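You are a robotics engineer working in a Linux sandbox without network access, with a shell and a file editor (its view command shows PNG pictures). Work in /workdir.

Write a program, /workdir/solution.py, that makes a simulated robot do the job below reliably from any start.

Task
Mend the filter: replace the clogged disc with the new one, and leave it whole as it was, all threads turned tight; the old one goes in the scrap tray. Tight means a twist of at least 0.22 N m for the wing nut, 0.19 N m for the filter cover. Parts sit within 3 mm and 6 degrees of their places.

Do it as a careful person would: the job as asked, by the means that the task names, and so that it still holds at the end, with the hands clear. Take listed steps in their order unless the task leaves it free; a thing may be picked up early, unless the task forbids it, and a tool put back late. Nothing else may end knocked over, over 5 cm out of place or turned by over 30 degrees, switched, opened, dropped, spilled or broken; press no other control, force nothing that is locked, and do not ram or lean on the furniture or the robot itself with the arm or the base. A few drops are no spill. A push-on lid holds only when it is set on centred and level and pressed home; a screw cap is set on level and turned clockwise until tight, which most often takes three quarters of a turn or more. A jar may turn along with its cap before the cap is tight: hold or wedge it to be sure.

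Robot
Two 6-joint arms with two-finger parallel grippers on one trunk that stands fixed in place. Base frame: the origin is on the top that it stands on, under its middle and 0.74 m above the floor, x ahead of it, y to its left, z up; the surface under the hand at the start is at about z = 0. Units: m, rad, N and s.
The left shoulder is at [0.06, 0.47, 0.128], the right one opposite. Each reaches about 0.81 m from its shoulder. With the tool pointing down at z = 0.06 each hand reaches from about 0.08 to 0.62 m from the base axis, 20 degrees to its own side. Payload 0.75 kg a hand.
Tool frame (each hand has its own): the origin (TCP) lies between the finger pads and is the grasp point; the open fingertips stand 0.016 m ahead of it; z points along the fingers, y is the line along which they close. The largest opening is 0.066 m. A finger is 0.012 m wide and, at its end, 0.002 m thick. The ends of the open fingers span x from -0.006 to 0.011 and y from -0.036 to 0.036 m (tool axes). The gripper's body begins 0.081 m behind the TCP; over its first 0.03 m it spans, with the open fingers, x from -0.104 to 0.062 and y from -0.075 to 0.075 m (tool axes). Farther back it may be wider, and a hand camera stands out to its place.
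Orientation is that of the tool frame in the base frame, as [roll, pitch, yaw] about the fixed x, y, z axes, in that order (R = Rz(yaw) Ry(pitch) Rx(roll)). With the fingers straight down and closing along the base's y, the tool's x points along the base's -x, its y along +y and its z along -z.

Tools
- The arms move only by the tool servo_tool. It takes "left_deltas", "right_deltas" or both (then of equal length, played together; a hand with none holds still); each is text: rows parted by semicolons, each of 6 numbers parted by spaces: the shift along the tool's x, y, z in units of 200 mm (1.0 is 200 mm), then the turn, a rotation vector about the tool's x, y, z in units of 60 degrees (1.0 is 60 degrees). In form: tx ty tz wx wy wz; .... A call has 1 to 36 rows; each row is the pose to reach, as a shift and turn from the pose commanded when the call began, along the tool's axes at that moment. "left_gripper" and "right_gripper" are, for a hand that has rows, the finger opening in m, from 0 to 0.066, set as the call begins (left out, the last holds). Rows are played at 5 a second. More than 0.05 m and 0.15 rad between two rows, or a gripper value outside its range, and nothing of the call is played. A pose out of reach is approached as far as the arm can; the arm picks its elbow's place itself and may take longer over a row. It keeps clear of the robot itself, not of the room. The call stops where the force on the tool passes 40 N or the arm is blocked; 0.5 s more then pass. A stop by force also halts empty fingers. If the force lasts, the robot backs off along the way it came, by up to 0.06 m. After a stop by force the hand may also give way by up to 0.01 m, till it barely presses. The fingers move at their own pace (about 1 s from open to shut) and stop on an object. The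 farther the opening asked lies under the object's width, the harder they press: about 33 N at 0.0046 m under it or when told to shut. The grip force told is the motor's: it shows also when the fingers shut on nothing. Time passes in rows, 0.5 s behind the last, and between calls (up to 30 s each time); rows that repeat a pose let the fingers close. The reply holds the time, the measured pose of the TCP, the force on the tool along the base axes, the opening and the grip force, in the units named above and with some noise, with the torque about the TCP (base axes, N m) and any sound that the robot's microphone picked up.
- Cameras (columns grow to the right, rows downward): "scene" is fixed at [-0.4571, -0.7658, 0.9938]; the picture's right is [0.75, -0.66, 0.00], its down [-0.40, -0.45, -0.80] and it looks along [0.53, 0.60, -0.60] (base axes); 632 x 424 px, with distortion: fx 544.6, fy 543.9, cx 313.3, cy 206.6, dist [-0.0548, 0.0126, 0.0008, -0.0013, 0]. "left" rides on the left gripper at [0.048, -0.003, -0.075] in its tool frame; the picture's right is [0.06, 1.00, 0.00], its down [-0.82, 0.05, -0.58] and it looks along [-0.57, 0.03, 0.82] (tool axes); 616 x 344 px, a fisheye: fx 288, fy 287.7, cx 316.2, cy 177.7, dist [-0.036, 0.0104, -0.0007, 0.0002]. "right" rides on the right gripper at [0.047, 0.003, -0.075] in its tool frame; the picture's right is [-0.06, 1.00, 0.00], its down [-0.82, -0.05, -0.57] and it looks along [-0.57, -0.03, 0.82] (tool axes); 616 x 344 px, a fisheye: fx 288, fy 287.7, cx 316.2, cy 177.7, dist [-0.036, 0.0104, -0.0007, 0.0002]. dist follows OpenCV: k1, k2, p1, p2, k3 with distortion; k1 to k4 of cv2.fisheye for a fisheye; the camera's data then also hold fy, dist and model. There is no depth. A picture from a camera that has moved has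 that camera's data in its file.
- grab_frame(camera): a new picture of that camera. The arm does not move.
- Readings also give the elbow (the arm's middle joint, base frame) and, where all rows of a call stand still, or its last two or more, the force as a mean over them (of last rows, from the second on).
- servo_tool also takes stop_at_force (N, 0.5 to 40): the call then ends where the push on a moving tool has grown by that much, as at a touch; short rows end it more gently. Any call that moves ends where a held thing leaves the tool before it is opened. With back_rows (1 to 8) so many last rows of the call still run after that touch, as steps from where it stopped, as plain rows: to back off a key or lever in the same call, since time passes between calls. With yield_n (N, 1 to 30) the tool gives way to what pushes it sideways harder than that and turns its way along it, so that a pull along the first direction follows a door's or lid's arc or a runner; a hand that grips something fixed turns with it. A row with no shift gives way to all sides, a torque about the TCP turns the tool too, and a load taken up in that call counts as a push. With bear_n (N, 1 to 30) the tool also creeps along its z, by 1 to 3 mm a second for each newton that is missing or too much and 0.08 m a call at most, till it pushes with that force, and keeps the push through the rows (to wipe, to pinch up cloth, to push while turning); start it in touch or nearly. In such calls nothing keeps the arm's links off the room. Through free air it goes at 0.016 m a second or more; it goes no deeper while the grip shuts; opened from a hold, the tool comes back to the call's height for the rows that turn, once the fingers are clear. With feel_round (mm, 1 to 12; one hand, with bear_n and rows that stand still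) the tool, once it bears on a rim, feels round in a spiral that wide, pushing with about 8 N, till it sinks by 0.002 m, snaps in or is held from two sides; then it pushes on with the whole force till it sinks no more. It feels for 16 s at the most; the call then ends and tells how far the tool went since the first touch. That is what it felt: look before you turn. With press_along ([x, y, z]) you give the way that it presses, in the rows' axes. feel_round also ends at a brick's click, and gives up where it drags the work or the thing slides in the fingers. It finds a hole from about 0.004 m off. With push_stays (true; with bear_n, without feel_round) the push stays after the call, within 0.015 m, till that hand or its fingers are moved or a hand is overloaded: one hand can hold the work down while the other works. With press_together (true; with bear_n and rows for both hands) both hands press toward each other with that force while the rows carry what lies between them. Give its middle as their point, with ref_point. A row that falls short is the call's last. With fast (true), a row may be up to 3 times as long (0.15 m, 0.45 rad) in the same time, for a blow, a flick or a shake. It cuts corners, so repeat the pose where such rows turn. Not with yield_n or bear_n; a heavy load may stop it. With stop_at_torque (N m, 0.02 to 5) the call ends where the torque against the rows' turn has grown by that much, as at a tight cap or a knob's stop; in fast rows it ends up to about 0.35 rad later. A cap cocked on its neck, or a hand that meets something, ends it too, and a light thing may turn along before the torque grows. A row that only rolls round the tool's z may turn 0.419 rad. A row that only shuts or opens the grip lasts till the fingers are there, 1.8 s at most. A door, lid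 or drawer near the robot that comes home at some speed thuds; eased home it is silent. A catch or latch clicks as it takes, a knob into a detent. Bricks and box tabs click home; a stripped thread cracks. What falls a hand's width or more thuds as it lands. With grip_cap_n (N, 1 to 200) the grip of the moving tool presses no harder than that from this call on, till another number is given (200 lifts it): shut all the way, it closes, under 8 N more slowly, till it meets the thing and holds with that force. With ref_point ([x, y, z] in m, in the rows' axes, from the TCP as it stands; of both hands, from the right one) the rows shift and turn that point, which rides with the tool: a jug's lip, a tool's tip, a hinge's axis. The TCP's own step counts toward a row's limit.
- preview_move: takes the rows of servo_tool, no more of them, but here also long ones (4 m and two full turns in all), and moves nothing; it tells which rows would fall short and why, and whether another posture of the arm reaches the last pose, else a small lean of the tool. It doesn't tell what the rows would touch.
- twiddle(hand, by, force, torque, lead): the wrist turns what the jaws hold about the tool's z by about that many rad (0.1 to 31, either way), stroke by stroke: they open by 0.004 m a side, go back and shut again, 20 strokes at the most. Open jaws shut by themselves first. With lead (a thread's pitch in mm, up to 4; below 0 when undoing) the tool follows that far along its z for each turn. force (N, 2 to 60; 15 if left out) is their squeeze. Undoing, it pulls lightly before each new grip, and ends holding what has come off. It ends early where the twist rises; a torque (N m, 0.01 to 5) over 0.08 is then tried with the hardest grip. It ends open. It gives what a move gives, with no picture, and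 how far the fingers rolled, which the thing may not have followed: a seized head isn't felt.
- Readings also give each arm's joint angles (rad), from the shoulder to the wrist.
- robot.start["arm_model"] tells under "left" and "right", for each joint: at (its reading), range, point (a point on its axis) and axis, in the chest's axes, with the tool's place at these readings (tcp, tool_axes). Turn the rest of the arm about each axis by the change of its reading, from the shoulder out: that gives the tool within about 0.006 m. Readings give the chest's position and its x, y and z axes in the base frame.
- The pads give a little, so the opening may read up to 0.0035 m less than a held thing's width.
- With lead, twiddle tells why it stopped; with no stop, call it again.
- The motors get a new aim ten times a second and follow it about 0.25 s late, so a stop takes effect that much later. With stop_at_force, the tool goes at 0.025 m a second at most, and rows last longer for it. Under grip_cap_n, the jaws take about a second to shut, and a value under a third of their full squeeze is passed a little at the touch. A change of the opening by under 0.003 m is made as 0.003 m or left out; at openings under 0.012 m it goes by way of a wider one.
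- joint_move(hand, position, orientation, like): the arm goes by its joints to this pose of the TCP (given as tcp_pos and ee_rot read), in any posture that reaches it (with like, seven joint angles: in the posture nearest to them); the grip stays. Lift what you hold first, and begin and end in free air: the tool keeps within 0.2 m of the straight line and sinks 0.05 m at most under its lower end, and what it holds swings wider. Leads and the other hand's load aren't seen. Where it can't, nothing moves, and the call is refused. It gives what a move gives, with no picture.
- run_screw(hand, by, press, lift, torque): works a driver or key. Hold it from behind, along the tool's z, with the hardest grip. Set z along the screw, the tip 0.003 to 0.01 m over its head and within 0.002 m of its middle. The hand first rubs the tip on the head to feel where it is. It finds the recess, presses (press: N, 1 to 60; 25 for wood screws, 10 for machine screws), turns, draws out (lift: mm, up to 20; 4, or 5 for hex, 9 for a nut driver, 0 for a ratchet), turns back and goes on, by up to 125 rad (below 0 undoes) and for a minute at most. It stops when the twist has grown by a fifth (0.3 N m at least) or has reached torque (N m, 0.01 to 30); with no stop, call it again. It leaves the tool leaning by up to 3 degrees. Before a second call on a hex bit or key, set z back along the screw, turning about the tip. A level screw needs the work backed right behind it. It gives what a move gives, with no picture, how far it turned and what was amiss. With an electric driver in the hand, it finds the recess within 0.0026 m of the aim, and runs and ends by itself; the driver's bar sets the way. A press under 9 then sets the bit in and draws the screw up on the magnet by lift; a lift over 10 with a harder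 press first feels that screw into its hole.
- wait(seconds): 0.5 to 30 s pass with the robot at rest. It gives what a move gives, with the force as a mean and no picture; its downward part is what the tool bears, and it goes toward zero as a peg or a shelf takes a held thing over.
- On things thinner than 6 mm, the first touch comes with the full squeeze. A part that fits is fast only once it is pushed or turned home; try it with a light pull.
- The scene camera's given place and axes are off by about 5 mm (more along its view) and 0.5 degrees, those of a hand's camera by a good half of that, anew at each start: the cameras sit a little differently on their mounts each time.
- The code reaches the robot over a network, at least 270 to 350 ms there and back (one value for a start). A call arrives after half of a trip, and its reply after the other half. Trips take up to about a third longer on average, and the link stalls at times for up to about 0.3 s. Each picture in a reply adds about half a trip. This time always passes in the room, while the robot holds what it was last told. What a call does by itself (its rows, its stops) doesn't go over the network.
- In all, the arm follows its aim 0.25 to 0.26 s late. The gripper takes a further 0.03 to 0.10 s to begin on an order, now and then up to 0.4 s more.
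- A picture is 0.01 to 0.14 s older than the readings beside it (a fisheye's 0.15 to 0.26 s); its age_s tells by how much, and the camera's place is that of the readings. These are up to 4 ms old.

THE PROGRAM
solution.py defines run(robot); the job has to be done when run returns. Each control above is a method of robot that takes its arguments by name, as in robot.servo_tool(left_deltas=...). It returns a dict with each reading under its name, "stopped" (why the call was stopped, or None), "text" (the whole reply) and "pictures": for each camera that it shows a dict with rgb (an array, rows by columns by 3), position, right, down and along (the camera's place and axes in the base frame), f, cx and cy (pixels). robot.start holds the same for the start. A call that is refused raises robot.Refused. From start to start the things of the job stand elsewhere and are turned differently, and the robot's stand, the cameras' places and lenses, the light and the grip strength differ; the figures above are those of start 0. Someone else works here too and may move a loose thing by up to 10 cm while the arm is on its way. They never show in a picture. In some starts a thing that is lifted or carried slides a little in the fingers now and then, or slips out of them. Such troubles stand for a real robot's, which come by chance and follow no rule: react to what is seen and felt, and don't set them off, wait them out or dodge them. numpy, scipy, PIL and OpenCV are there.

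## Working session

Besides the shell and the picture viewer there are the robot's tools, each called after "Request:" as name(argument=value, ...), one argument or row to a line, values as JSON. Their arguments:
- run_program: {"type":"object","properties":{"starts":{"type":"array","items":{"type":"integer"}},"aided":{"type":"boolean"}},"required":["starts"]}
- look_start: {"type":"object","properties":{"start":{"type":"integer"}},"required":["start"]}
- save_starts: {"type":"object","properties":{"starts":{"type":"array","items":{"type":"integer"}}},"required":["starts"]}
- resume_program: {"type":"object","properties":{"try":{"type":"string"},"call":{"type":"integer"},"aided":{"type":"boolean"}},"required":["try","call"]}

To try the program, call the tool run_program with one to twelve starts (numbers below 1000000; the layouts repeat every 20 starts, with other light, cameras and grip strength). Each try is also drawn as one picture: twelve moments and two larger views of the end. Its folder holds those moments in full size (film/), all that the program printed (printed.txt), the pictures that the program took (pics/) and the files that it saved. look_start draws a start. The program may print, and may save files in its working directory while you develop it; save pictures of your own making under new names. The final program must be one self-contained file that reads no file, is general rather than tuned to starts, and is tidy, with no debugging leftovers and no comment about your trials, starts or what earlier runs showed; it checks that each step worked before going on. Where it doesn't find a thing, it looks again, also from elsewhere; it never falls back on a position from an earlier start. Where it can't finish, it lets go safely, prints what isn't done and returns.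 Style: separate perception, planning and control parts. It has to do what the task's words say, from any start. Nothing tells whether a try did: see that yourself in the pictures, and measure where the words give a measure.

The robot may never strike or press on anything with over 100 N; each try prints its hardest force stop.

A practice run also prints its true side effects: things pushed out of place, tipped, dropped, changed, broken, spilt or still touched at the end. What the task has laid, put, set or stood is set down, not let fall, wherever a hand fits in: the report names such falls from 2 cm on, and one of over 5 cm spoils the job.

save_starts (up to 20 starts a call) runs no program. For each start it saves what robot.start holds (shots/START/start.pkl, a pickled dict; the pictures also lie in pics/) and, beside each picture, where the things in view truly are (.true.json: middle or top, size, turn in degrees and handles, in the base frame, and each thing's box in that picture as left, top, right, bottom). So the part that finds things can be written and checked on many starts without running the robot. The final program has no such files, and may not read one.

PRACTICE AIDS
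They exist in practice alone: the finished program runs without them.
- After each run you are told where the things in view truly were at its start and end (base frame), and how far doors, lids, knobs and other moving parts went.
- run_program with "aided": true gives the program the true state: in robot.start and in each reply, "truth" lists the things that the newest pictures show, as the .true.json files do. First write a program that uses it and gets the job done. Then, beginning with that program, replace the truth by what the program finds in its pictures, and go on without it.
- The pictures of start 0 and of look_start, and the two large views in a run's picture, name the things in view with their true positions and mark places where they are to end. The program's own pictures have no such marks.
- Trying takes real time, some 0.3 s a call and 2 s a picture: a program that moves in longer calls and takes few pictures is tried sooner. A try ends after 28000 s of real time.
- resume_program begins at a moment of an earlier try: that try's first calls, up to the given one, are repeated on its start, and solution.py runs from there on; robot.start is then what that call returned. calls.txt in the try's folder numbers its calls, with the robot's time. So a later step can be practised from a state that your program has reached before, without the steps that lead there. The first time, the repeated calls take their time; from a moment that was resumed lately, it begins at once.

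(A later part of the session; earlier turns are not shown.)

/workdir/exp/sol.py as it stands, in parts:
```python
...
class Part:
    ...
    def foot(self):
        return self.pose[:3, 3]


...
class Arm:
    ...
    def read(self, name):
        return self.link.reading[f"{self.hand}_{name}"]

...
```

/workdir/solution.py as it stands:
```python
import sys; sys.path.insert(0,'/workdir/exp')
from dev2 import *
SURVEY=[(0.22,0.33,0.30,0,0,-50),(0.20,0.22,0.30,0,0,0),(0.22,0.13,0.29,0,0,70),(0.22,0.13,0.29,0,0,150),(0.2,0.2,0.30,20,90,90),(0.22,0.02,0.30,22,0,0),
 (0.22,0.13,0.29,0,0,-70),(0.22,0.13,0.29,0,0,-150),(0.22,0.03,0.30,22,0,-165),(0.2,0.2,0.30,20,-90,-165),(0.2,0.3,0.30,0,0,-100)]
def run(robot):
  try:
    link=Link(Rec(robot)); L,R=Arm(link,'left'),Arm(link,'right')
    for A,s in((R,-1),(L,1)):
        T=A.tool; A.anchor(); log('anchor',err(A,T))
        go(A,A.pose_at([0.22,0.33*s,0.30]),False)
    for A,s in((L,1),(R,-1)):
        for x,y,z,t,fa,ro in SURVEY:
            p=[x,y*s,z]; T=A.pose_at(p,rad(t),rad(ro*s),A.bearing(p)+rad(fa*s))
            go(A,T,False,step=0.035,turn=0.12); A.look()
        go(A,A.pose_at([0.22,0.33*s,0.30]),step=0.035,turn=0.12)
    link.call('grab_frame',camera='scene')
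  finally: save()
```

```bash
    def distance(self, points):
        local = transform(self.inverse, points)
        aside = np.linalg.norm(np.maximum(np.abs(local[..., :2]) - self.half, 0), axis=-1) - self.radius
        above = local[..., 2] - self.top
        gap = np.where((aside > 0) & (above > 0), np.hypot(aside, above), np.maximum(aside, above))
        if self.lean:
            gap = np.maximum(gap, local[..., 2] * np.sin(self.lean) - (local[..., 0] + self.half[0]) * np.cos(self.lean))
        return gap


class Scene:
    """What is known to stand on the bench."""

    def __init__(self):
        self.filter = self.tray = self.leaflet = self.free = None
        self.parts = []
        self.robot = [Block(upright([0, 0, 0]), 0.1, 0.047),
                      Block(upright([-0.1, 0, 0], np.pi), 0.7, size=(0.3, 0.06), lean=0.38),
                      Block(upright([0.06, 0.47, 0]), 0.15, 0.12), Block(upright([0.06, -0.47, 0]), 0.15, 0.12)]

    @property
    def axis(self):
        return self.filter[:2, 3]

    def on_filter(self, part):
        return np.linalg.norm(part.foot[:2] - self.axis) < 0.012 and part.foot[2] > 0.04

    def map_bench(self, views):
        """Notes where the bench is bare, and where the leaflet stands."""
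        top = TopView(views, 0.0)
        bare = ~ndimage.binary_opening(top.share("bench") < 0.35, iterations=2, border_value=1)
        self.free = ndimage.distance_transform_edt(np.pad(bare, 1))[1:-1, 1:-1] * top.STEP
        known = Block(self.tray, 1, size=TRAY_SIZE).distance(top.grid) < 0.012
        known |= Block(self.filter, 1, size=BOARD_SIZE).distance(top.grid) < 0.01
        ends = find_leaflet(bare | known | (top.seen == 0), top.grid)
        if ends is not None:
            along = ends[1] - ends[0]
            inward = np.arctan2(-along[0], along[1])
            middle = (ends[0] + ends[1]) / 2 + 0.1 * heading(inward)
            self.leaflet = Block(upright(at(middle, 0), inward), 0.27, size=(0.2, np.linalg.norm(along) + 0.01), lean=0.4)
            note('leaflet', ends, np.degrees(inward))  #DEV

    def bare_around(self, xy):
        cell = np.round((np.asarray(xy) - [BENCH_X[0], BENCH_Y[0]]) / TopView.STEP).astype(int)
        return self.free[tuple(cell)]

    def blocks(self, but=None):
        blocks = self.robot + ([self.leaflet] if self.leaflet else [])
        if self.filter is not None:
            blocks += [Block(self.filter, BOARD_TOP, size=BOARD_SIZE), Block(self.filter, 0.046, 0.018, (0.17, 0)),
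                       Block(self.filter, NECK_TOP, 0.031), Block(self.filter, SPINDLE_TOP, 0.008)]
        if self.tray is not None:
            length, width = TRAY_SIZE
            for side in (-0.5, 0.5):
                blocks += [Block(self.tray @ upright([0, side * (width - 0.006), 0]), TRAY_RIM, 0.003, (length, 0)),
                           Block(self.tray @ upright([side * (length - 0.006), 0, 0]), TRAY_RIM, 0.003, (0, width))]
        return blocks + [Block(part.pose, part.foot[2] + part.shape.height, part.shape.radius + 0.001)
                         for part in self.parts if part is not but and part.pose is not None]

    def gaps(self, points, but=None):
        """How far the points stay from each obstacle."""
        return np.array([block.distance(points).min() for block in self.blocks(but)])


def hand_outline(opening):
    """Points on the fingers, the gripper's body, its camera and the wrist, in the tool's frame."""
    fingers = [[x * wide + 0.002, side * (opening / 2 + y * thick), z]
               for wide, thick, z in ((0.007, 0.003, 0.016), (0.012, 0.013, -0.002), (0.017, 0.023, -0.02), (0.028, 0.04, -0.055))
               for x in (-1, 1) for y in (0, 1) for side in (-1, 1)]
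    body = [[x, y, z] for x in np.linspace(-0.104, 0.062, 8) for y in np.linspace(-0.075, 0.075, 7) for z in (-0.081, -0.111)
            if abs(y) < 0.06 or abs(x) < 0.045]
    camera = [[0.07, y, -0.07] for y in (-0.02, 0, 0.02)]
    return np.vstack([fingers, body, camera] + [circle(0.05, 12) + [0, 0, z] for z in (-0.16, -0.21)])


def grasp_pose(arm, part, foot, tilt, turn):
    """The tool's pose when its pads hold a part that stands at `foot`."""
    T = arm.pose_at(np.asarray(foot) + [0, 0, part.hold], tilt, turn)
    return pose(T[:3, 3] - PAD_DEPTH * T[:3, 2], T[:3, :3])


def wing_turn(arm, part, least):
    """The turn, within half a turn above `least`, at which the fingers close on the tips of the wings."""
    return least + (yaw_of(part.pose) + np.pi / 2 - arm.bearing(part.foot) - least) % np.pi


def best_turn(arm, scene, part, foot, tilt, turns=TURNS):
    """The turn at which the hand has most room round a part at `foot`: its cost (infinite if none will do) and the turn."""
    outline = hand_outline(OPEN)
    best = np.inf, None
    for turn in turns:
        T = grasp_pose(arm, part, foot, tilt, turn)
        gaps = scene.gaps(transform(T, outline), but=part)
        cost = (ramp(gaps, 0.02, 0) ** 2).sum() + 5 * (gaps < 0.002).sum() + 0.05 * abs(turn)
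        if cost < best[0] and all(arm.reach(raised(T, rise)) is not None for rise in (0, HOVER)):
            best = cost, turn
    return best


def parking_place(arm, scene, part, tilt):
    """A bare place on the arm's side with room for the hand: near the filter, but well aside for a tall part."""
    side = np.sign(arm.kinematics.shoulder[1])
    tall = part.shape.height > 0.05
    wanted = np.array([0.25, side * 0.34]) if tall else scene.axis + [-0.02, side * 0.14]
    places = [np.array([x, side * y]) for x in np.arange(0.04, 0.42, 0.015) for y in np.arange(0.0, 0.42, 0.015)]
    for spacing in (0.06, 0.04, 0.028):
        for xy in sorted(places, key=lambda xy: np.linalg.norm(xy - wanted)):
            foot = at(xy, 0)
            if (scene.bare_around(xy) > spacing and scene.gaps(foot[None], but=part).min() > spacing
                    and best_turn(arm, scene, part, foot, tilt, TURNS[:3])[0] < 0.1):
                return foot
    raise Trouble(f"no room to set the {part.name} down")


def route(arm, scene, target, outline, but=None):
    """A joint path to a pose: straight up, across as low as there is room, and straight down."""
    start, best = arm.tool, (0.004, None)
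    for height in np.arange(max(start[2, 3], target[2, 3]), 0.4, 0.015):
        ends = []
        for T in (start, target):
            across = at(heading(arm.bearing(T[:3, 3]) - np.pi / 2), 0)
            leaning = (pose(at(T[:3, 3], height), rotation(across * lean) @ T[:3, :3]) for lean in (0, 0.2, 0.4, 0.6))
            ends.append(next((T for T in leaning if arm.reach(T) is not None), None))
        if ends[0] is None or ends[1] is None:
            break
        up = arm.line(arm.joints, ends[0])
        over = arm.swing(up[-1], arm.reach(ends[1]))
        points = np.vstack([transform(arm.kinematics.forward(q + arm.errors.joints), outline) for q in over])
        room = min(scene.gaps(points, but).min(), points[:, 2].min())
        if room > best[0]:
            down = arm.line(over[-1], target)
            best = room, up + over + over[-1:] + down + down[-1:]
        if room > 0.016:
            break
    if best[1] is None:
        raise Trouble("no way to get there")
    return best[1]


E
cat > p7_hand.py <<'E'
# ----------------------------------------------------------------------------
# Control: handling the parts
# ----------------------------------------------------------------------------

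class Hand:
    """What one arm does with the parts."""

    def __init__(self, arm, scene):
        self.arm, self.scene = arm, scene
        self.side = np.sign(arm.kinematics.shoulder[1])
        self.part = self.grasp = self.tilt = None

    # -- moving about

    def check(self, reply):
        """Notices a part that has left the fingers, and a move that was cut short."""
        if self.part and self.arm.width < self.part.width - 0.012:
            part, self.part = self.part, None
            part.pose = upright(at(self.arm.tool[:3, 3], 0))
            raise Lost(part)
        if reply["stopped"]:
            raise Trouble(reply["stopped"])

    def travel(self, target):
        if not self.arm.anchored:
            self.arm.anchor()
        outline = hand_outline(self.arm.width)
        if self.part:
            body = cylinder(self.part.shape.radius, 0, self.part.shape.height)[::6]
            outline = np.vstack([outline, transform(self.grasp, body)])
        self.check(self.arm.drive(route(self.arm, self.scene, target, outline, but=self.part)))

    def move(self, target, **options):
        self.check(self.arm.move(target, **options))

    def rest(self):
        target = self.arm.pose_at([0.22, 0.33 * self.side, 0.30])
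        if np.abs(pose_gap(target, self.arm.tool)).max() > 0.03:
            self.travel(target)

    # -- taking

    def sight(self, part, tilt, turn):
        """Looks at a part from just above its grasp, and notes where it is."""
        self.travel(raised(grasp_pose(self.arm, part, part.foot, tilt, turn), HOVER))
        found = fit_part([self.arm.look()], part, part.pose)
        if found is None:
            raise Lost(part)
        part.pose = upright(at(found[:3, 3], part.foot[2]), yaw_of(found))

    def seize(self, part, tilt, turn):
        """Brings the open fingers round a part, and shuts them."""
        target = grasp_pose(self.arm, part, part.foot, tilt, turn)
        self.move(target, step=0.012, learn=False)
        if self.arm.tool[2, 3] > target[2, 3] + 0.006:
            raise Trouble(f"the fingers met something beside the {part.name}")
        self.arm.settle(target)
        grasp = np.linalg.inv(self.arm.tool) @ part.pose
        self.arm.grip(0.0)
        note('seized', part.name, self.arm.width, pose_gap(self.arm.tool, target) * [1000, 1000, 1000, 57.3, 57.3, 57.3])  #DEV
        if abs(self.arm.width - part.width) > 0.004:
            raise Trouble(f"the fingers did not shut on the {part.name}")
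        grasp[1, 3] -= transform(grasp, [0, 0, part.hold])[1]
        self.part, self.grasp, self.tilt = part, grasp, tilt

    def release(self):
        self.arm.grip(OPEN)
        self.part = None

    def lift(self):
        """Lifts the held part clear of the bench or of the spindle."""
        foot = self.held_foot()[2]
        clear = SPINDLE_TOP + 0.012 if self.scene.on_filter(self.part) else foot + 0.02
        self.move(raised(self.arm.tool, clear - foot), step=0.015)

    def take(self, part, tilt, turn):
        self.sight(part, tilt, turn)
        if part.winged:
            turn = wing_turn(self.arm, part, turn - np.pi / 2)
        self.seize(part, tilt, turn)
        self.lift()

    # -- putting

    def held_foot(self):
        return (self.arm.tool @ self.grasp)[:3, 3]

    def pose_for(self, foot, turn):
        """The tool's pose at which the held part stands level at `foot`."""
        axes = self.arm.pose_at(foot, self.tilt, turn)[:3, :3]
        up = axes @ self.grasp[:3, 2]
        axes = rotation(np.cross(up, [0, 0, 1]) / np.sinc(np.arccos(min(up[2], 1)) / np.pi)) @ axes
        return pose(foot - axes @ self.grasp[:3, 3], axes)

    def measure(self):
        """Looks at how the part lies in the fingers."""
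        found = fit_held(self.arm.look(), self.part, self.grasp)
        if found is None:
            raise Trouble(f"the {self.part.name} is not to be seen in the fingers")
        if self.part.shape is not COVER:
            self.grasp = found

    def lower(self, foot, turn):
        """Lowers the held part toward a place; returns how far above it the part stays."""
        self.move(self.pose_for(foot, turn), step=0.01, learn=False)
        note('lower', foot * 1000, (self.held_foot() - foot) * 1000)  #DEV
        return self.held_foot()[2] - foot[2]

    def leave(self, foot):
        """Lets go of the part, draws back, and sees that it stands at `foot`."""
        part = self.part
        part.pose = upright(foot, yaw_of(self.arm.tool @ self.grasp))
        self.release()
        self.move(raised(self.arm.tool, HOVER))
        found = fit_part([self.arm.look()], part, part.pose)
        if found is None:
            raise Lost(part)
        part.pose = upright(at(found[:3, 3], foot[2]), yaw_of(found))

    def set_down(self, foot, turn):
        self.travel(self.pose_for(foot + [0, 0, 0.03], turn))
        self.measure()
        if self.lower(foot - [0, 0, 0.0015], turn) > 0.006:
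            raise Trouble(f"the {self.part.name} met something on its way down")
        self.leave(foot)

    def slip_on(self, axis, bottom, turn):
        """Lowers the held part over the spindle till its foot is at `bottom`."""
        self.travel(self.pose_for(at(axis, SPINDLE_TOP + 0.014), turn))
        self.measure()
        above = self.pose_for(at(axis, SPINDLE_TOP + 0.005), turn)
        self.move(above)
        self.arm.settle(above)
        for level in (SPINDLE_TOP - 0.012, SPINDLE_TOP - 0.026, SPINDLE_TOP - 0.04, bottom - 0.0015):
            level = max(level, bottom - 0.0015)
            if self.lower(at(axis, level), turn) > 0.006:
                raise Trouble(f"the {self.part.name} does not go over the spindle")
            if level < bottom:
                break

    # -- threads

    def wind_to(self, part, turn):
        """Rolls the open hand about the axis of a threaded part."""
        self.arm.spin(self.arm.reach(grasp_pose(self.arm, part, part.foot, 0, turn))[5], turn=0.38)

    def stroke(self, turn, **options):
        """Turns the held part along its thread; tells whether the twist ended the stroke."""
        part, before = self.part, self.arm.joints[5]
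        roll = self.arm.reach(grasp_pose(self.arm, part, part.foot, 0, turn))[5]
        lead = self.side * part.thread.pitch / (2 * np.pi)
        reply = self.arm.spin(roll, lead * (roll - before), learn=False, **options)
        turned = self.arm.joints[5] - before
        part.pose = raised(part.pose, lead * turned) @ upright([0, 0, 0], self.side * turned)
        note('stroke', round(np.degrees(turned)), part.foot * 1000, self.arm.twist, self.arm.width)  #DEV
        stiff = "torque" in (reply["stopped"] or "")
        self.check({"stopped": None} if stiff else reply)
        return stiff

    def comes_free(self):
        """Tries the held part with a light pull."""
        aim, before = self.arm.aim, self.arm.tool
        self.move(raised(before, 0.008), learn=False)
        free = self.arm.tool[2, 3] > before[2, 3] + 0.0045
        note('pull', (self.arm.tool[2, 3] - before[2, 3]) * 1000)  #DEV
        self.check(self.arm.play([aim]))
        return free

    def unscrew(self, part):
        """Turns a part till it is off its thread; ends holding it."""
        thread = part.thread
        for _ in range(int(1.6 * thread.length / thread.pitch * np.pi / thread.swing) + 2):
            start = wing_turn(self.arm, part, -2.9) if part.winged else -thread.swing
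            self.wind_to(part, start)
            self.seize(part, 0, start)
            self.stroke(thread.swing)
            if self.comes_free():
                return
            self.release()
        raise Trouble(f"the {part.name} does not come off")

    def screw(self, part):
        """Turns a part that sits on its thread till it is tight; ends with the fingers open."""
        thread = part.thread
        for _ in range(int(1.6 * thread.length / thread.pitch * np.pi / thread.swing) + 2):
            if self.part is None:
                start = wing_turn(self.arm, part, 2.9 - np.pi) if part.winged else thread.swing
                self.wind_to(part, start)
                self.seize(part, 0, start)
            stiff = self.stroke(-thread.swing, stop_at_torque=0.1)
            tight = (stiff or self.arm.twist > 0.2) and self.tighten()
            self.release()
            if tight:
                return
        raise Trouble(f"the {part.name} does not get tight")

    def tighten(self):
        """Turns on in small steps; tells whether the twist got well past what makes the thread tight."""
        part, before = self.part, self.arm.joints[5]
        wanted, tight = 1.5 * part.thread.tight + WRIST_FRICTION, False
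        for _ in range(40):
            aim = self.arm.aim - [0, 0, 0, 0, 0, self.side * (0.03 if self.arm.twist > 0.7 * wanted else 0.06)]
            if tight or abs(aim[5]) > 2.95:
                break
            self.check(self.arm.play([aim] * 3))
            tight = self.arm.twist > wanted
            note('tighten', self.arm.twist, round(np.degrees(self.arm.joints[5] - before), 1))  #DEV
        part.pose = part.pose @ upright([0, 0, 0], self.side * (self.arm.joints[5] - before))
        self.arm.play([np.r_[self.arm.aim[:5], self.arm.joints[5]]])
        return tight


E
cat > p8_job.py <<'E'
# ----------------------------------------------------------------------------
# The job
# ----------------------------------------------------------------------------

class Job:
    """Takes the filter apart, swaps the disc and builds the filter up again."""

    SURVEY = [(0.22, 0.33, 0.30, 0, 0, -50), (0.20, 0.22, 0.30, 0, 0, 0), (0.22, 0.13, 0.29, 0, 0, 70),
              (0.22, 0.13, 0.29, 0, 0, 150), (0.20, 0.20, 0.30, 20, 90, 90), (0.22, 0.02, 0.30, 22, 0, 0),
              (0.22, 0.13, 0.29, 0, 0, -70), (0.22, 0.13, 0.29, 0, 0, -150), (0.22, 0.03, 0.30, 22, 0, -165),
              (0.20, 0.20, 0.30, 20, -90, -165), (0.20, 0.30, 0.30, 0, 0, -100)]

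    def __init__(self, robot):
        link = Link(robot)
        self.scene = Scene()
        self.left, self.right = self.hands = [Hand(Arm(link, name), self.scene) for name in ("left", "right")]
        self.cover, self.nut, self.ring, self.new = new_cover(), new_nut(), new_ring(), new_disc("red", 0)
        self.axes = {}

    def use(self, hand):
        """Sends the other arm to its rest."""
        for other in self.hands:
            if other is not hand:
                other.rest()
        return hand

    def survey(self):
        views = []
        for hand in self.hands:
            self.use(hand).rest()
            for x, y, z, *angles in self.SURVEY:
                tilt, turn, roll = np.radians(angles)
                hand.travel(hand.arm.pose_at([x, y * hand.side, z], tilt, turn * hand.side, roll * hand.side))
                views.append(hand.arm.look())
        self.use(None)
        return views

    def get_bearings(self):
        scene, errors = self.scene, {hand.arm.hand: hand.arm.errors for hand in self.hands}
        views = self.survey()
        calibrate(errors, views, lambda points: np.zeros(points.shape[:-1], bool), (25,))
        board = Block(find_filter(views), 1, size=BOARD_SIZE)
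        miss = calibrate(errors, views, lambda points: board.distance(points) < 0.015, (8, 3))
        note('calibrated', miss, *[np.degrees(e.joints) for e in errors.values()])  #DEV
        scene.filter, scene.tray = find_filter(views), find_tray(views)
        scene.map_bench(views)
        self.new.pose = fit_part(views, self.new, find_discs(views, self.new)[0])
        self.new.pose[2, 3] = 0
        for part in (self.cover, self.nut, self.ring):
            part.pose = raised(scene.filter, part.seat)
        scene.parts = [self.cover, self.nut, self.ring, self.new]

    def plan_carry(self, part, foot):
        """The hand, its tilt and its two turns for carrying a part to a place."""
        options = []
        for hand in self.hands:
            for tilt in part.tilts:
                (there, first), (back, second) = (best_turn(hand.arm, self.scene, part, place, tilt) for place in (part.foot, foot))
                options.append((there + back + 0.5 * tilt + 0.3 * (hand is self.right), hand, tilt, first, second))
        cost, *plan = min(options, key=lambda option: option[0])
        note('plan', part.name, cost, plan[0].arm.hand, plan[1:])  #DEV
        if not np.isfinite(cost):
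            raise Trouble(f"the {part.name} is out of reach")
        return plan

    def park(self, hand):
        part = hand.part
        foot = parking_place(hand.arm, self.scene, part, hand.tilt)
        hand.set_down(foot, best_turn(hand.arm, self.scene, part, foot, hand.tilt)[1])

    def open_cover(self):
        hand, cover = self.use(self.left), self.cover
        hand.sight(cover, cover.tilts[0], 0)
        hand.move(grasp_pose(hand.arm, cover, cover.foot + [0, 0, 0.01], 0, 0))
        hand.unscrew(cover)
        hand.release()
        cover.pose[2, 3] = cover.seat + cover.thread.length
        hand.wind_to(cover, 0)
        hand.move(raised(grasp_pose(hand.arm, cover, cover.foot, cover.tilts[0], 0), HOVER))
        hand.take(cover, cover.tilts[0], 0)
        self.park(hand)

    def open_nut(self):
        hand, nut = self.use(self.left), self.nut
        hand.sight(nut, 0, np.pi / 2)
        self.axes[hand] = nut.foot[:2].copy()
        hand.unscrew(nut)
        hand.lift()
        self.park(hand)

    def unstack(self):
        hand = self.use(self.left)
        hand.take(self.ring, self.ring.tilts[0], 0)
        self.park(hand)
        kept = []
        for layer in reversed(range(LAYERS)):
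            disc = new_disc("dull", layer)
            disc.pose = upright(at(self.axes[hand], disc.seat))
            hand.travel(raised(grasp_pose(hand.arm, disc, disc.foot, disc.tilts[0], 0), HOVER))
            colour = top_colour(hand.arm.look(), disc.foot, disc.seat + DISC.height) or "dull"
            disc = new_disc(colour, layer)
            disc.pose = upright(at(self.axes[hand], disc.seat))
            self.scene.parts.append(disc)
            if colour == "dull":
                self.new.seat = disc.seat
                return disc, kept[::-1]
            hand.take(disc, disc.tilts[0], 0)
            self.park(hand)
            kept.append(disc)

    def scrap(self, disc):
        foot = at(self.scene.tray[:2, 3], TRAY_FLOOR)
        hand, tilt, first, second = self.plan_carry(disc, foot)
        self.use(hand).sight(disc, tilt, first)
        self.axes.setdefault(hand, disc.foot[:2].copy())
        hand.seize(disc, tilt, first)
        hand.lift()
        hand.set_down(foot, second)

    def stack(self, part):
        hand, tilt, first, second = self.plan_carry(part, at(self.scene.axis, part.seat))
        self.use(hand).take(part, tilt, first)
        axis = self.axes.get(hand, self.scene.axis)
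        hand.slip_on(axis, part.seat, second)
        hand.leave(at(axis, part.seat))

    def close_nut(self):
        hand, nut = self.use(self.left), self.nut
        hand.take(nut, 0, wing_turn(hand.arm, nut, -np.pi / 2))
        start = nut.seat + nut.thread.length
        hand.slip_on(self.axes[hand], start, np.pi / 2)
        nut.pose = upright(at(self.axes[hand], start), yaw_of(hand.arm.tool @ hand.grasp))
        hand.screw(nut)
        hand.move(raised(hand.arm.tool, HOVER))
        fit_part([hand.arm.look()], nut, nut.pose)

    def close_cover(self):
        hand, cover = self.use(self.left), self.cover
        tilt = cover.tilts[0]
        hand.take(cover, tilt, best_turn(hand.arm, self.scene, cover, cover.foot, tilt)[1])
        start = cover.seat + cover.thread.length
        hand.slip_on(self.axes[hand], start, 0)
        hand.leave(at(self.axes[hand], start))
        hand.move(grasp_pose(hand.arm, cover, cover.foot + [0, 0, 0.005], 0, 0))
        hand.screw(cover)
        hand.wind_to(cover, 0)
        hand.move(raised(grasp_pose(hand.arm, cover, cover.foot, tilt, 0), HOVER))
        fit_part([hand.arm.look()], cover, cover.pose)

    def mend(self):
        self.get_bearings()
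        self.open_cover()
        self.open_nut()
        clogged, kept = self.unstack()
        self.scrap(clogged)
        for part in [self.new] + kept + [self.ring]:
            self.stack(part)
        self.close_nut()
        self.close_cover()
        self.use(None)


def run(robot):
    robot = recorded(robot)  #DEV
    try:  #DEV
        Job(robot).mend()
    finally:  #DEV
        save_records()  #DEV
E
python - <<'E'
s=open('p0_head.py').read()
s=s.replace('''BOARD_TOP = 0.012
''','''BOARD_TOP = 0.012
OPEN, PAD_DEPTH, HOVER = 0.066, 0.0115, 0.04
TURNS = np.radians([0, 25, -25, 50, -50, 75, -75, 100, -100])
WRIST_FRICTION = 0.08
''')
s=s.replace('''


class Trouble(Exception):
    """A step that did not work out."""
''','''

class Trouble(Exception):
    """A step that did not work out."""


class Lost(Trouble):
    """A part is not where it should be."""

    def __init__(self, part):
        super().__init__(f"the {part.name} is not where it should be")
        self.part = part
''')
s=s.replace("from scipy.spatial.transform import Rotation\n","from scipy.spatial.transform import Rotation\nimport sys; sys.path.insert(0, '/workdir/exp'); from devtools import note, record, recorded, save_records  #DEV\n")
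open('p0_head.py','w').write(s)
E
cat > ../exp/devtools.py <<'E'
import pickle,builtins,os,time
import numpy as np
np.set_printoptions(precision=1,suppress=True,linewidth=200)
ACTIVE=os.path.basename(os.path.dirname(os.getcwd()))=='runs'
_F=None; RECS=[]; CALLS=[]; LAST={}
def note(*a):
    global _F
    if ACTIVE:
        if _F is None: _F=open('trace.txt','w')
        builtins.print(*a,file=_F,flush=True)
    elif os.environ.get('NOTE'): builtins.print(*a)
def record(kind,part,views,guess,fit):
    if not ACTIVE or len(views)>4: return
    keep=lambda v:{k:x for k,x in v.__dict__.items() if k not in('colours','clear')}
    RECS.append(dict(kind=kind,name=part.name,colour=part.colour,views=[keep(v) for v in views],guess=guess.copy(),pose=fit.pose.copy(),quality=fit.quality,call=len(CALLS),truth=LAST.get('truth')))
    for t in LAST.get('truth') or []:
        if t['name'].split()[-2:]==part.name.replace('new ','').split()[-2:] and 'centre' in t and np.linalg.norm(np.array(t['centre'])-fit.pose[:3,3]-fit.pose[:3,2]*t['size'][2]/2)<0.02:
            note('      truth',t['name'],np.array(t['centre'])*1000,'yaw',t['yaw'],'tilt',t['tilt'],'fit-truth',(fit.pose[:3,3]+fit.pose[:3,2]*part.shape.height/2-t['centre'])*1000)
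class recorded:
    def __init__(s,robot): s.r=robot; s.start=robot.start; s.Refused=robot.Refused
    def __getattr__(s,name):
        def f(**kw):
            r=getattr(s.r,name)(**kw)
            h=kw.get('hand') or kw.get('camera') or ('left' if 'left_deltas' in kw else 'right' if 'right_deltas' in kw else None)
            CALLS.append((name,h,kw,r))
            if 'truth' in r: LAST['truth']=r['truth']
            if name not in('wait','grab_frame') and h:
                extra=[l[:150] for l in r['text'].split('\n') if not l.startswith(('left_','right_','chest','t:')) and 'joints allow' not in l]
                opts={k:v for k,v in kw.items() if not k.endswith('deltas') and k not in('hand','position','like','orientation')}
                note(f"  #{len(CALLS)} {name[:5]} {h[0]} n={kw.get(h+'_deltas','').count(';')+1} {opts or ''} t={r['t']} p={np.array(r[h+'_tcp_pos'])*1000} F={r[h+'_ft_force']} Mz={r[h+'_moment'][2]} w={r[h+'_grip_width']} q6={r[h+'_joint angles'][6]}",*extra)
            elif name=='grab_frame': note(f'  #{len(CALLS)} pic {h}')
            return r
        return f
def save_records():
    if ACTIVE:
        pickle.dump(RECS,open('fits.pkl','wb')); pickle.dump(CALLS,open('log.pkl','wb'))
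E
cat > build.sh <<'E'
#!/bin/bash
cd /workdir/src && cat p[0-9]*.py > /workdir/exp/sol.py
if [ "$1" = dev ]; then cp /workdir/exp/sol.py /workdir/solution.py; fi
E
./build.sh; cd ../exp; cat > t.py <<'E'
from off import *
import os; os.environ['NOTE']='1'
for s in ALL[:12:2]:
    V,E,T=calibrated(s); st=pickle.load(open(f'/workdir/shots/{s}/start.pkl','rb'))
    job=Job(type('R',(),{'start':st})); sc=job.scene
    for h in job.hands: h.arm.errors.values=E[h.arm.hand].values
    print('==',s,T['leaflet']['centre'],T['leaflet']['yaw'],T['scrap tray']['centre'],T['disc']['centre'])
    sc.filter,sc.tray=find_filter(V),find_tray(V); sc.map_bench(V)
    job.new.pose=fit_part(V,job.new,find_discs(V,job.new)[0]); job.new.pose[2,3]=0
    parts=[job.cover,job.nut,job.ring]+[new_disc('blue',k) for k in(4,3,2,1)]
    for p in parts: p.pose=raised(sc.filter,p.seat)
    sc.parts=parts+[job.new]; t=time.time()
    for p in parts:
        f=parking_place(job.left.arm,sc,p,p.tilts[0]); p.pose=upright(f); print(f[:2]*1000,round(np.degrees(best_turn(job.left.arm,sc,p,f,p.tilts[0])[1])),end=' ')
    print(time.time()-t)
    c=new_disc('dull',0); c.pose=raised(sc.filter,c.seat)
    job.plan_carry(c,at(sc.tray[:2,3],TRAY_FLOOR)); job.plan_carry(job.new,at(sc.axis,c.seat)); job.plan_carry(parts[-1],at(sc.axis,parts[-1].seat))
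E
python t.py
```

```text
== 0 [0.561, -0.08, 0.133] -95.0 [0.316, -0.2, 0.013] [0.1, -0.039, 0.007]
filter 0.43254018 0.944578313253012 [283.19  -2.08  50.35]
tray 0.94583136 [array([ 310., -204.,   20.])]
leaflet (array([ 0.45, -0.28], dtype=float32), array([0.49, 0.14], dtype=float32)) -6.0666327
fit new disc [ 96. -38.   0.] [-2.47 -0.85 -0.9 ] 0 1.0
[250. 345.] 0 [265. 180.] 0 [175. 135.] 0 [355. 165.] 0 [190. 225.] 25 [175.  45.] 0 [400.  90.] 0 0.6819589138031006
plan clogged disc 1.785338895676149 right [0.35, np.float64(0.0), np.float64(-0.4363323129985824)]
plan new disc 1.3120038009730868 left [0.5, np.float64(-1.3089969389957472), np.float64(0.0)]
plan blue disc 0.2106289506780793 left [0.35, np.float64(0.0), np.float64(0.0)]
== 3 [0.589, -0.104, 0.133] -99.0 [0.36, -0.27, 0.013] [0.216, -0.162, 0.007]
filter 0.4747424 0.9721577726218097 [288.85  -0.78  50.25]
tray 0.9714233 [array([ 358., -274.,   20.])]
leaflet (array([ 0.46, -0.28], dtype=float32), array([0.53, 0.11], dtype=float32)) -9.841133
fit new disc [ 214. -162.    0.] [ 0.19 -0.47  0.01] 0 1.0
[250. 345.] 0 [265. 180.] 0 [175. 135.] 0 [355. 180.] 0 [190. 225.] 25 [175.  45.] 0 [400. 105.] 25 0.6246397495269775
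plan clogged disc 1.7447315872136675 right [0.35, np.float64(0.0), np.float64(-0.4363323129985824)]
plan new disc 1.2592990150305776 left [0.35, np.float64(-0.4363323129985824), np.float64(0.0)]
plan blue disc 0.22898274968296434 left [0.35, np.float64(0.4363323129985824), np.float64(0.0)]
== 5 [0.478, -0.108, 0.133] -91.0 [0.214, -0.192, 0.013] [0.331, -0.064, 0.007]
filter 0.47959864 0.8702898550724638 [243.06  -3.06  50.24]
tray 0.96426344 [array([ 214., -198.,   20.])]
leaflet (array([ 0.38, -0.32], dtype=float32), array([0.4, 0.1], dtype=float32)) -1.9182802
fit new disc [334. -68.   0.] [-0.04 -0.33  0.88] 0 0.9
[250. 345.] 0 [220. 180.] 0 [145. 135.] 25 [310. 165.] 0 [145. 225.] 0 [130.  45.] 0 [ 70. 180.] -25 0.6998031139373779
plan clogged disc 1.7611675446199242 left [0.5, np.float64(0.0), np.float64(0.0)]
plan new disc 2.2366095383990703 right [0.35, np.float64(0.4363323129985824), np.float64(0.0)]
plan blue disc 0.2289827496829644 left [0.35, np.float64(-0.4363323129985824), np.float64(0.0)]
== 8 [0.429, 0.084, 0.133] -103.0 [0.26, -0.27, 0.013] [0.13, -0.249, 0.007]
filter 0.43044907 0.9233687405159332 [198.25   1.6   50.27]
tray 0.9902228 [array([ 270., -270.,   20.])]
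leaflet (array([ 0.3 , -0.09], dtype=float32), array([0.4 , 0.32], dtype=float32)) -13.442866
fit new disc [ 140. -248.    0.] [-0.83  0.11  1.42] 0 1.0
[250. 345.] 0 [175. 180.] 0 [ 85. 135.] 0 [265. 180.] 25 [100. 225.] 0 [385. 390.] -50 [295. 120.] -25 1.322784423828125
plan clogged disc 1.7552318685450548 right [0.35, np.float64(0.0), np.float64(-0.8726646259971648)]
plan new disc 1.602932246330437 right [0.35, np.float64(1.3089969389957472), np.float64(0.0)]
plan blue disc 0.2881909010161456 left [0.35, np.float64(-0.4363323129985824), np.float64(0.0)]
== 10 [0.527, -0.021, 0.133] -79.0 [0.31, -0.22, 0.013] [0.19, -0.136, 0.007]
filter 0.56306183 0.9598930481283422 [237.35  49.46  50.22]
tray 0.9870421 [array([ 310., -220.,   20.])]
leaflet (array([ 0.47, -0.23], dtype=float32), array([0.4 , 0.12], dtype=float32)) 11.437255
fit new disc [ 190. -136.    0.] [-0.61 -0.81 -0.42] 0 1.0
[250. 345.] 0 [220. 225.] -25 [130. 195.] 0 [325. 210.] 0 [130. 105.] 0 [ 55. 150.] -25 [385. 285.] 0 1.1623215675354004
plan clogged disc 1.752410228121532 right [0.35, np.float64(0.0), np.float64(-0.8726646259971648)]
plan new disc 1.23748239938065 left [0.35, np.float64(0.0), np.float64(0.0)]
plan blue disc 0.2588873610435574 left [0.35, np.float64(0.0), np.float64(0.0)]
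== 12 [0.562, 0.187, 0.133] -90.0 [0.31, -0.22, 0.013] [0.112, 0.093, 0.007]
filter 0.5180027 0.8601398601398601 [237.69  50.8   50.21]
tray 0.98915434 [array([ 310., -222.,   20.])]
leaflet (array([ 0.47, -0.02], dtype=float32), array([0.47, 0.39], dtype=float32)) 0.5562534
fit new disc [112.  92.   0.] [-2.35  0.92 -0.67] 0 1.0
[250. 345.] 0 [220. 225.] -25 [130. 195.] 0 [325. 210.] 0 [355. 120.] 0 [ 40. 195.] 0 [385. 285.] 0 1.3168020248413086
plan clogged disc 1.7525647804299282 right [0.35, np.float64(0.0), np.float64(-0.8726646259971648)]
plan new disc 1.23748239938065 left [0.35, np.float64(0.0), np.float64(0.0)]
plan blue disc 0.258712143190164 left [0.35, np.float64(0.0), np.float64(0.0)]
```

```bash
cd /workdir/src; python - <<'E'
s=open('p5_plan.py').read()
s=s.replace("for spacing in (0.06, 0.04, 0.028):","for spacing in (0.05, 0.04, 0.028):")
s=s.replace('''    best = np.inf, None
    for turn in turns:''','''    stretch = 8 * max(0, np.linalg.norm(foot[:2] - arm.kinematics.shoulder[:2]) - 0.52)
    best = np.inf, None
    for turn in turns:''')
s=s.replace("+ 0.05 * abs(turn)","+ 0.05 * abs(turn) + stretch")
open('p5_plan.py','w').write(s)
E
./build.sh dev
```

```text
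(no output)
```

Request:
run_program(
  starts=[0,4,10],
  aided=true,
)

```text
start 0: the program crashed; ended at 593 s after 268 calls; force stops 0; side effects: none; picture: runs/014_start0/film.png
truly, at the start (base frame, m): disc middle [0.1, -0.039, 0.007], turned 150.0 degrees; yellow disc middle [0.29, 0.0, 0.087], turned -90.0 degrees; blue disc middle [0.29, 0.0, 0.101], turned -90.0 degrees; yellow disc middle [0.29, 0.0, 0.115], turned -90.0 degrees; blue disc middle [0.29, 0.0, 0.129], turned -90.0 degrees; pressure ring middle [0.29, 0.0, 0.142], turned -90.0 degrees; wing nut middle [0.29, 0.0, 0.158], turned -90.0 degrees; filter cover middle [0.29, 0.0, 0.124], turned -90.0 degrees; clogged disc middle [0.29, 0.0, 0.073], turned -90.0 degrees; scrap tray top [0.316, -0.2, 0.004], turned -78.0 degrees; scrap tray middle [0.316, -0.2, 0.013], turned -78.0 degrees; leaflet middle [0.561, -0.08, 0.133], turned -95.0 degrees
truly, at the end (base frame, m): disc middle [0.1, -0.039, 0.007], turned 150.0 degrees; yellow disc middle [0.29, 0.0, 0.087], turned -90.0 degrees; blue disc middle [0.29, 0.0, 0.101], turned -90.0 degrees; yellow disc middle [0.29, 0.0, 0.115], turned -90.0 degrees; blue disc middle [0.29, 0.0, 0.129], turned -90.0 degrees; pressure ring middle [0.189, 0.141, 0.006], turned -68.0 degrees; wing nut middle [0.27, 0.166, 0.01], turned -145.0 degrees; filter cover middle [0.257, 0.343, 0.074], turned 49.0 degrees; clogged disc middle [0.29, 0.0, 0.073], turned -90.0 degrees; scrap tray top [0.316, -0.2, 0.004], turned -78.0 degrees; scrap tray middle [0.316, -0.2, 0.013], turned -78.0 degrees; leaflet middle [0.561, -0.08, 0.133], turned -95.0 degrees
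Traceback (most recent call last):
  File "solution.py", line 1551, in run
    Job(robot).mend()
    ~~~~~~~~~~~~~~~^^
  File "solution.py", line 1539, in mend
    clogged, kept = self.unstack()
                    ~~~~~~~~~~~~^^
  File "solution.py", line 1479, in unstack
    self.park(hand)
    ~~~~~~~~~^^^^^^
  File "solution.py", line 1454, in park
    hand.set_down(foot, best_turn(hand.arm, self.scene, part, foot, hand.tilt)[1])
    ~~~~~~~~~~~~~^^^^^^^^^^^^^^^^^^^^^^^^^^^^^^^^^^^^^^^^^^^^^^^^^^^^^^^^^^^^^^^^^
  File "solution.py", line 1298, in set_down
    self.leave(foot)
    ~~~~~~~~~~^^^^^^
  File "solution.py", line 1290, in leave
    raise Lost(part)
<run_path>.Lost: the pressure ring is not where it should be

start 4: the program crashed; ended at 1327 s after 629 calls; force stops 1, the hardest at 42 N; side effects: filter cover is still touched; picture: runs/014_start4/film.png
truly, at the start (base frame, m): disc middle [0.23, -0.07, 0.007], turned 99.0 degrees; yellow disc middle [0.14, 0.05, 0.087], turned -90.0 degrees; blue disc middle [0.14, 0.05, 0.101], turned -90.0 degrees; yellow disc middle [0.14, 0.05, 0.115], turned -90.0 degrees; blue disc middle [0.14, 0.05, 0.129], turned -90.0 degrees; pressure ring middle [0.14, 0.05, 0.142], turned -90.0 degrees; wing nut middle [0.14, 0.05, 0.158], turned -90.0 degrees; filter cover middle [0.14, 0.05, 0.124], turned -90.0 degrees; clogged disc middle [0.14, 0.05, 0.073], turned -90.0 degrees; scrap tray top [0.21, -0.22, 0.004], turned -90.0 degrees; leaflet middle [0.422, 0.13, 0.133], turned -103.0 degrees; scrap tray middle [0.21, -0.22, 0.013], turned -90.0 degrees
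truly, at the end (base frame, m): disc middle [0.14, 0.049, 0.073], turned 67.0 degrees; yellow disc middle [0.14, 0.049, 0.087], turned -141.0 degrees; blue disc middle [0.14, 0.049, 0.101], turned -42.0 degrees; yellow disc middle [0.139, 0.05, 0.115], turned -91.0 degrees; blue disc middle [0.139, 0.05, 0.129], turned -66.0 degrees; pressure ring middle [0.139, 0.05, 0.142], turned -166.0 degrees; wing nut middle [0.14, 0.05, 0.158], turned 59.0 degrees; filter cover middle [0.138, 0.049, 0.173], turned 23.0 degrees; clogged disc middle [0.21, -0.22, 0.011], turned -161.0 degrees; scrap tray top [0.21, -0.22, 0.004], turned -90.0 degrees; scrap tray middle [0.21, -0.22, 0.013], turned -90.0 degrees; leaflet middle [0.422, 0.13, 0.133], turned -103.0 degrees
Traceback (most recent call last):
  File "solution.py", line 1551, in run
    Job(robot).mend()
    ~~~~~~~~~~~~~~~^^
  File "solution.py", line 1544, in mend
    self.close_cover()
    ~~~~~~~~~~~~~~~~^^
  File "solution.py", line 1527, in close_cover
    hand.slip_on(self.axes[hand], start, 0)
    ~~~~~~~~~~~~^^^^^^^^^^^^^^^^^^^^^^^^^^^
  File "solution.py", line 1309, in slip_on
    if self.lower(at(axis, level), turn) > 0.006:
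       ~~~~~~~~~~^^^^^^^^^^^^^^^^^^^^^^^
  File "solution.py", line 1278, in lower
    self.move(self.pose_for(foot, turn), step=0.01, learn=False)
    ~~~~~~~~~^^^^^^^^^^^^^^^^^^^^^^^^^^^^^^^^^^^^^^^^^^^^^^^^^^^
  File "solution.py", line 1207, in move
    self.check(self.arm.move(target, **options))
    ~~~~~~~~~~^^^^^^^^^^^^^^^^^^^^^^^^^^^^^^^^^^
  File "solution.py", line 1195, in check
    raise Trouble(reply["stopped"])
<run_path>.Trouble: stopped in row 8 (left hand): the force on the tool passed its limit at 42 N (the readings are from after the stop); the commanded pose is now the measured one

start 10: the program crashed; ended at 764 s after 366 calls; force stops 0; side effects: none; picture: runs/014_start10/film.png
truly, at the start (base frame, m): disc middle [0.19, -0.136, 0.007], turned 116.0 degrees; yellow disc middle [0.24, 0.05, 0.087], turned -90.0 degrees; blue disc middle [0.24, 0.05, 0.101], turned -90.0 degrees; yellow disc middle [0.24, 0.05, 0.115], turned -90.0 degrees; blue disc middle [0.24, 0.05, 0.129], turned -90.0 degrees; pressure ring middle [0.24, 0.05, 0.142], turned -90.0 degrees; wing nut middle [0.24, 0.05, 0.158], turned -90.0 degrees; filter cover middle [0.24, 0.05, 0.124], turned -90.0 degrees; clogged disc middle [0.24, 0.05, 0.073], turned -90.0 degrees; scrap tray top [0.31, -0.22, 0.004], turned -90.0 degrees; scrap tray middle [0.31, -0.22, 0.013], turned -90.0 degrees; leaflet middle [0.527, -0.021, 0.133], turned -79.0 degrees; drilled log middle [0.275, 0.745, 0.036], turned -90.0 degrees; thumb nut middle [0.195, 0.7, 0.009], turned -90.0 degrees; drilled log middle [0.355, 0.745, 0.036], turned -90.0 degrees; thumb nut middle [0.195, 0.76, 0.009], turned -90.0 degrees
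truly, at the end (base frame, m): disc middle [0.147, -0.085, 0.007], turned 116.0 degrees; yellow disc middle [0.358, 0.105, 0.007], turned -73.0 degrees; blue disc middle [0.071, 0.196, 0.007], turned -61.0 degrees; yellow disc middle [0.131, 0.122, 0.007], turned -101.0 degrees; blue disc middle [0.328, 0.195, 0.007], turned -69.0 degrees; pressure ring middle [0.146, 0.197, 0.006], turned -70.0 degrees; wing nut middle [0.222, 0.21, 0.01], turned -148.0 degrees; filter cover middle [0.258, 0.345, 0.074], turned 54.0 degrees; clogged disc middle [0.309, -0.221, 0.011], turned -166.0 degrees; scrap tray top [0.31, -0.22, 0.004], turned -90.0 degrees; scrap tray middle [0.31, -0.22, 0.013], turned -90.0 degrees; leaflet middle [0.527, -0.021, 0.133], turned -79.0 degrees
Traceback (most recent call last):
  File "solution.py", line 1551, in run
    Job(robot).mend()
    ~~~~~~~~~~~~~~~^^
  File "solution.py", line 1542, in mend
    self.stack(part)
    ~~~~~~~~~~^^^^^^
  File "solution.py", line 1507, in stack
    self.use(hand).take(part, tilt, first)
    ~~~~~~~~~~~~~~~~~~~^^^^^^^^^^^^^^^^^^^
  File "solution.py", line 1250, in take
    self.sight(part, tilt, turn)
    ~~~~~~~~~~^^^^^^^^^^^^^^^^^^
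  File "solution.py", line 1221, in sight
    raise Lost(part)
<run_path>.Lost: the new disc is not where it should be
```

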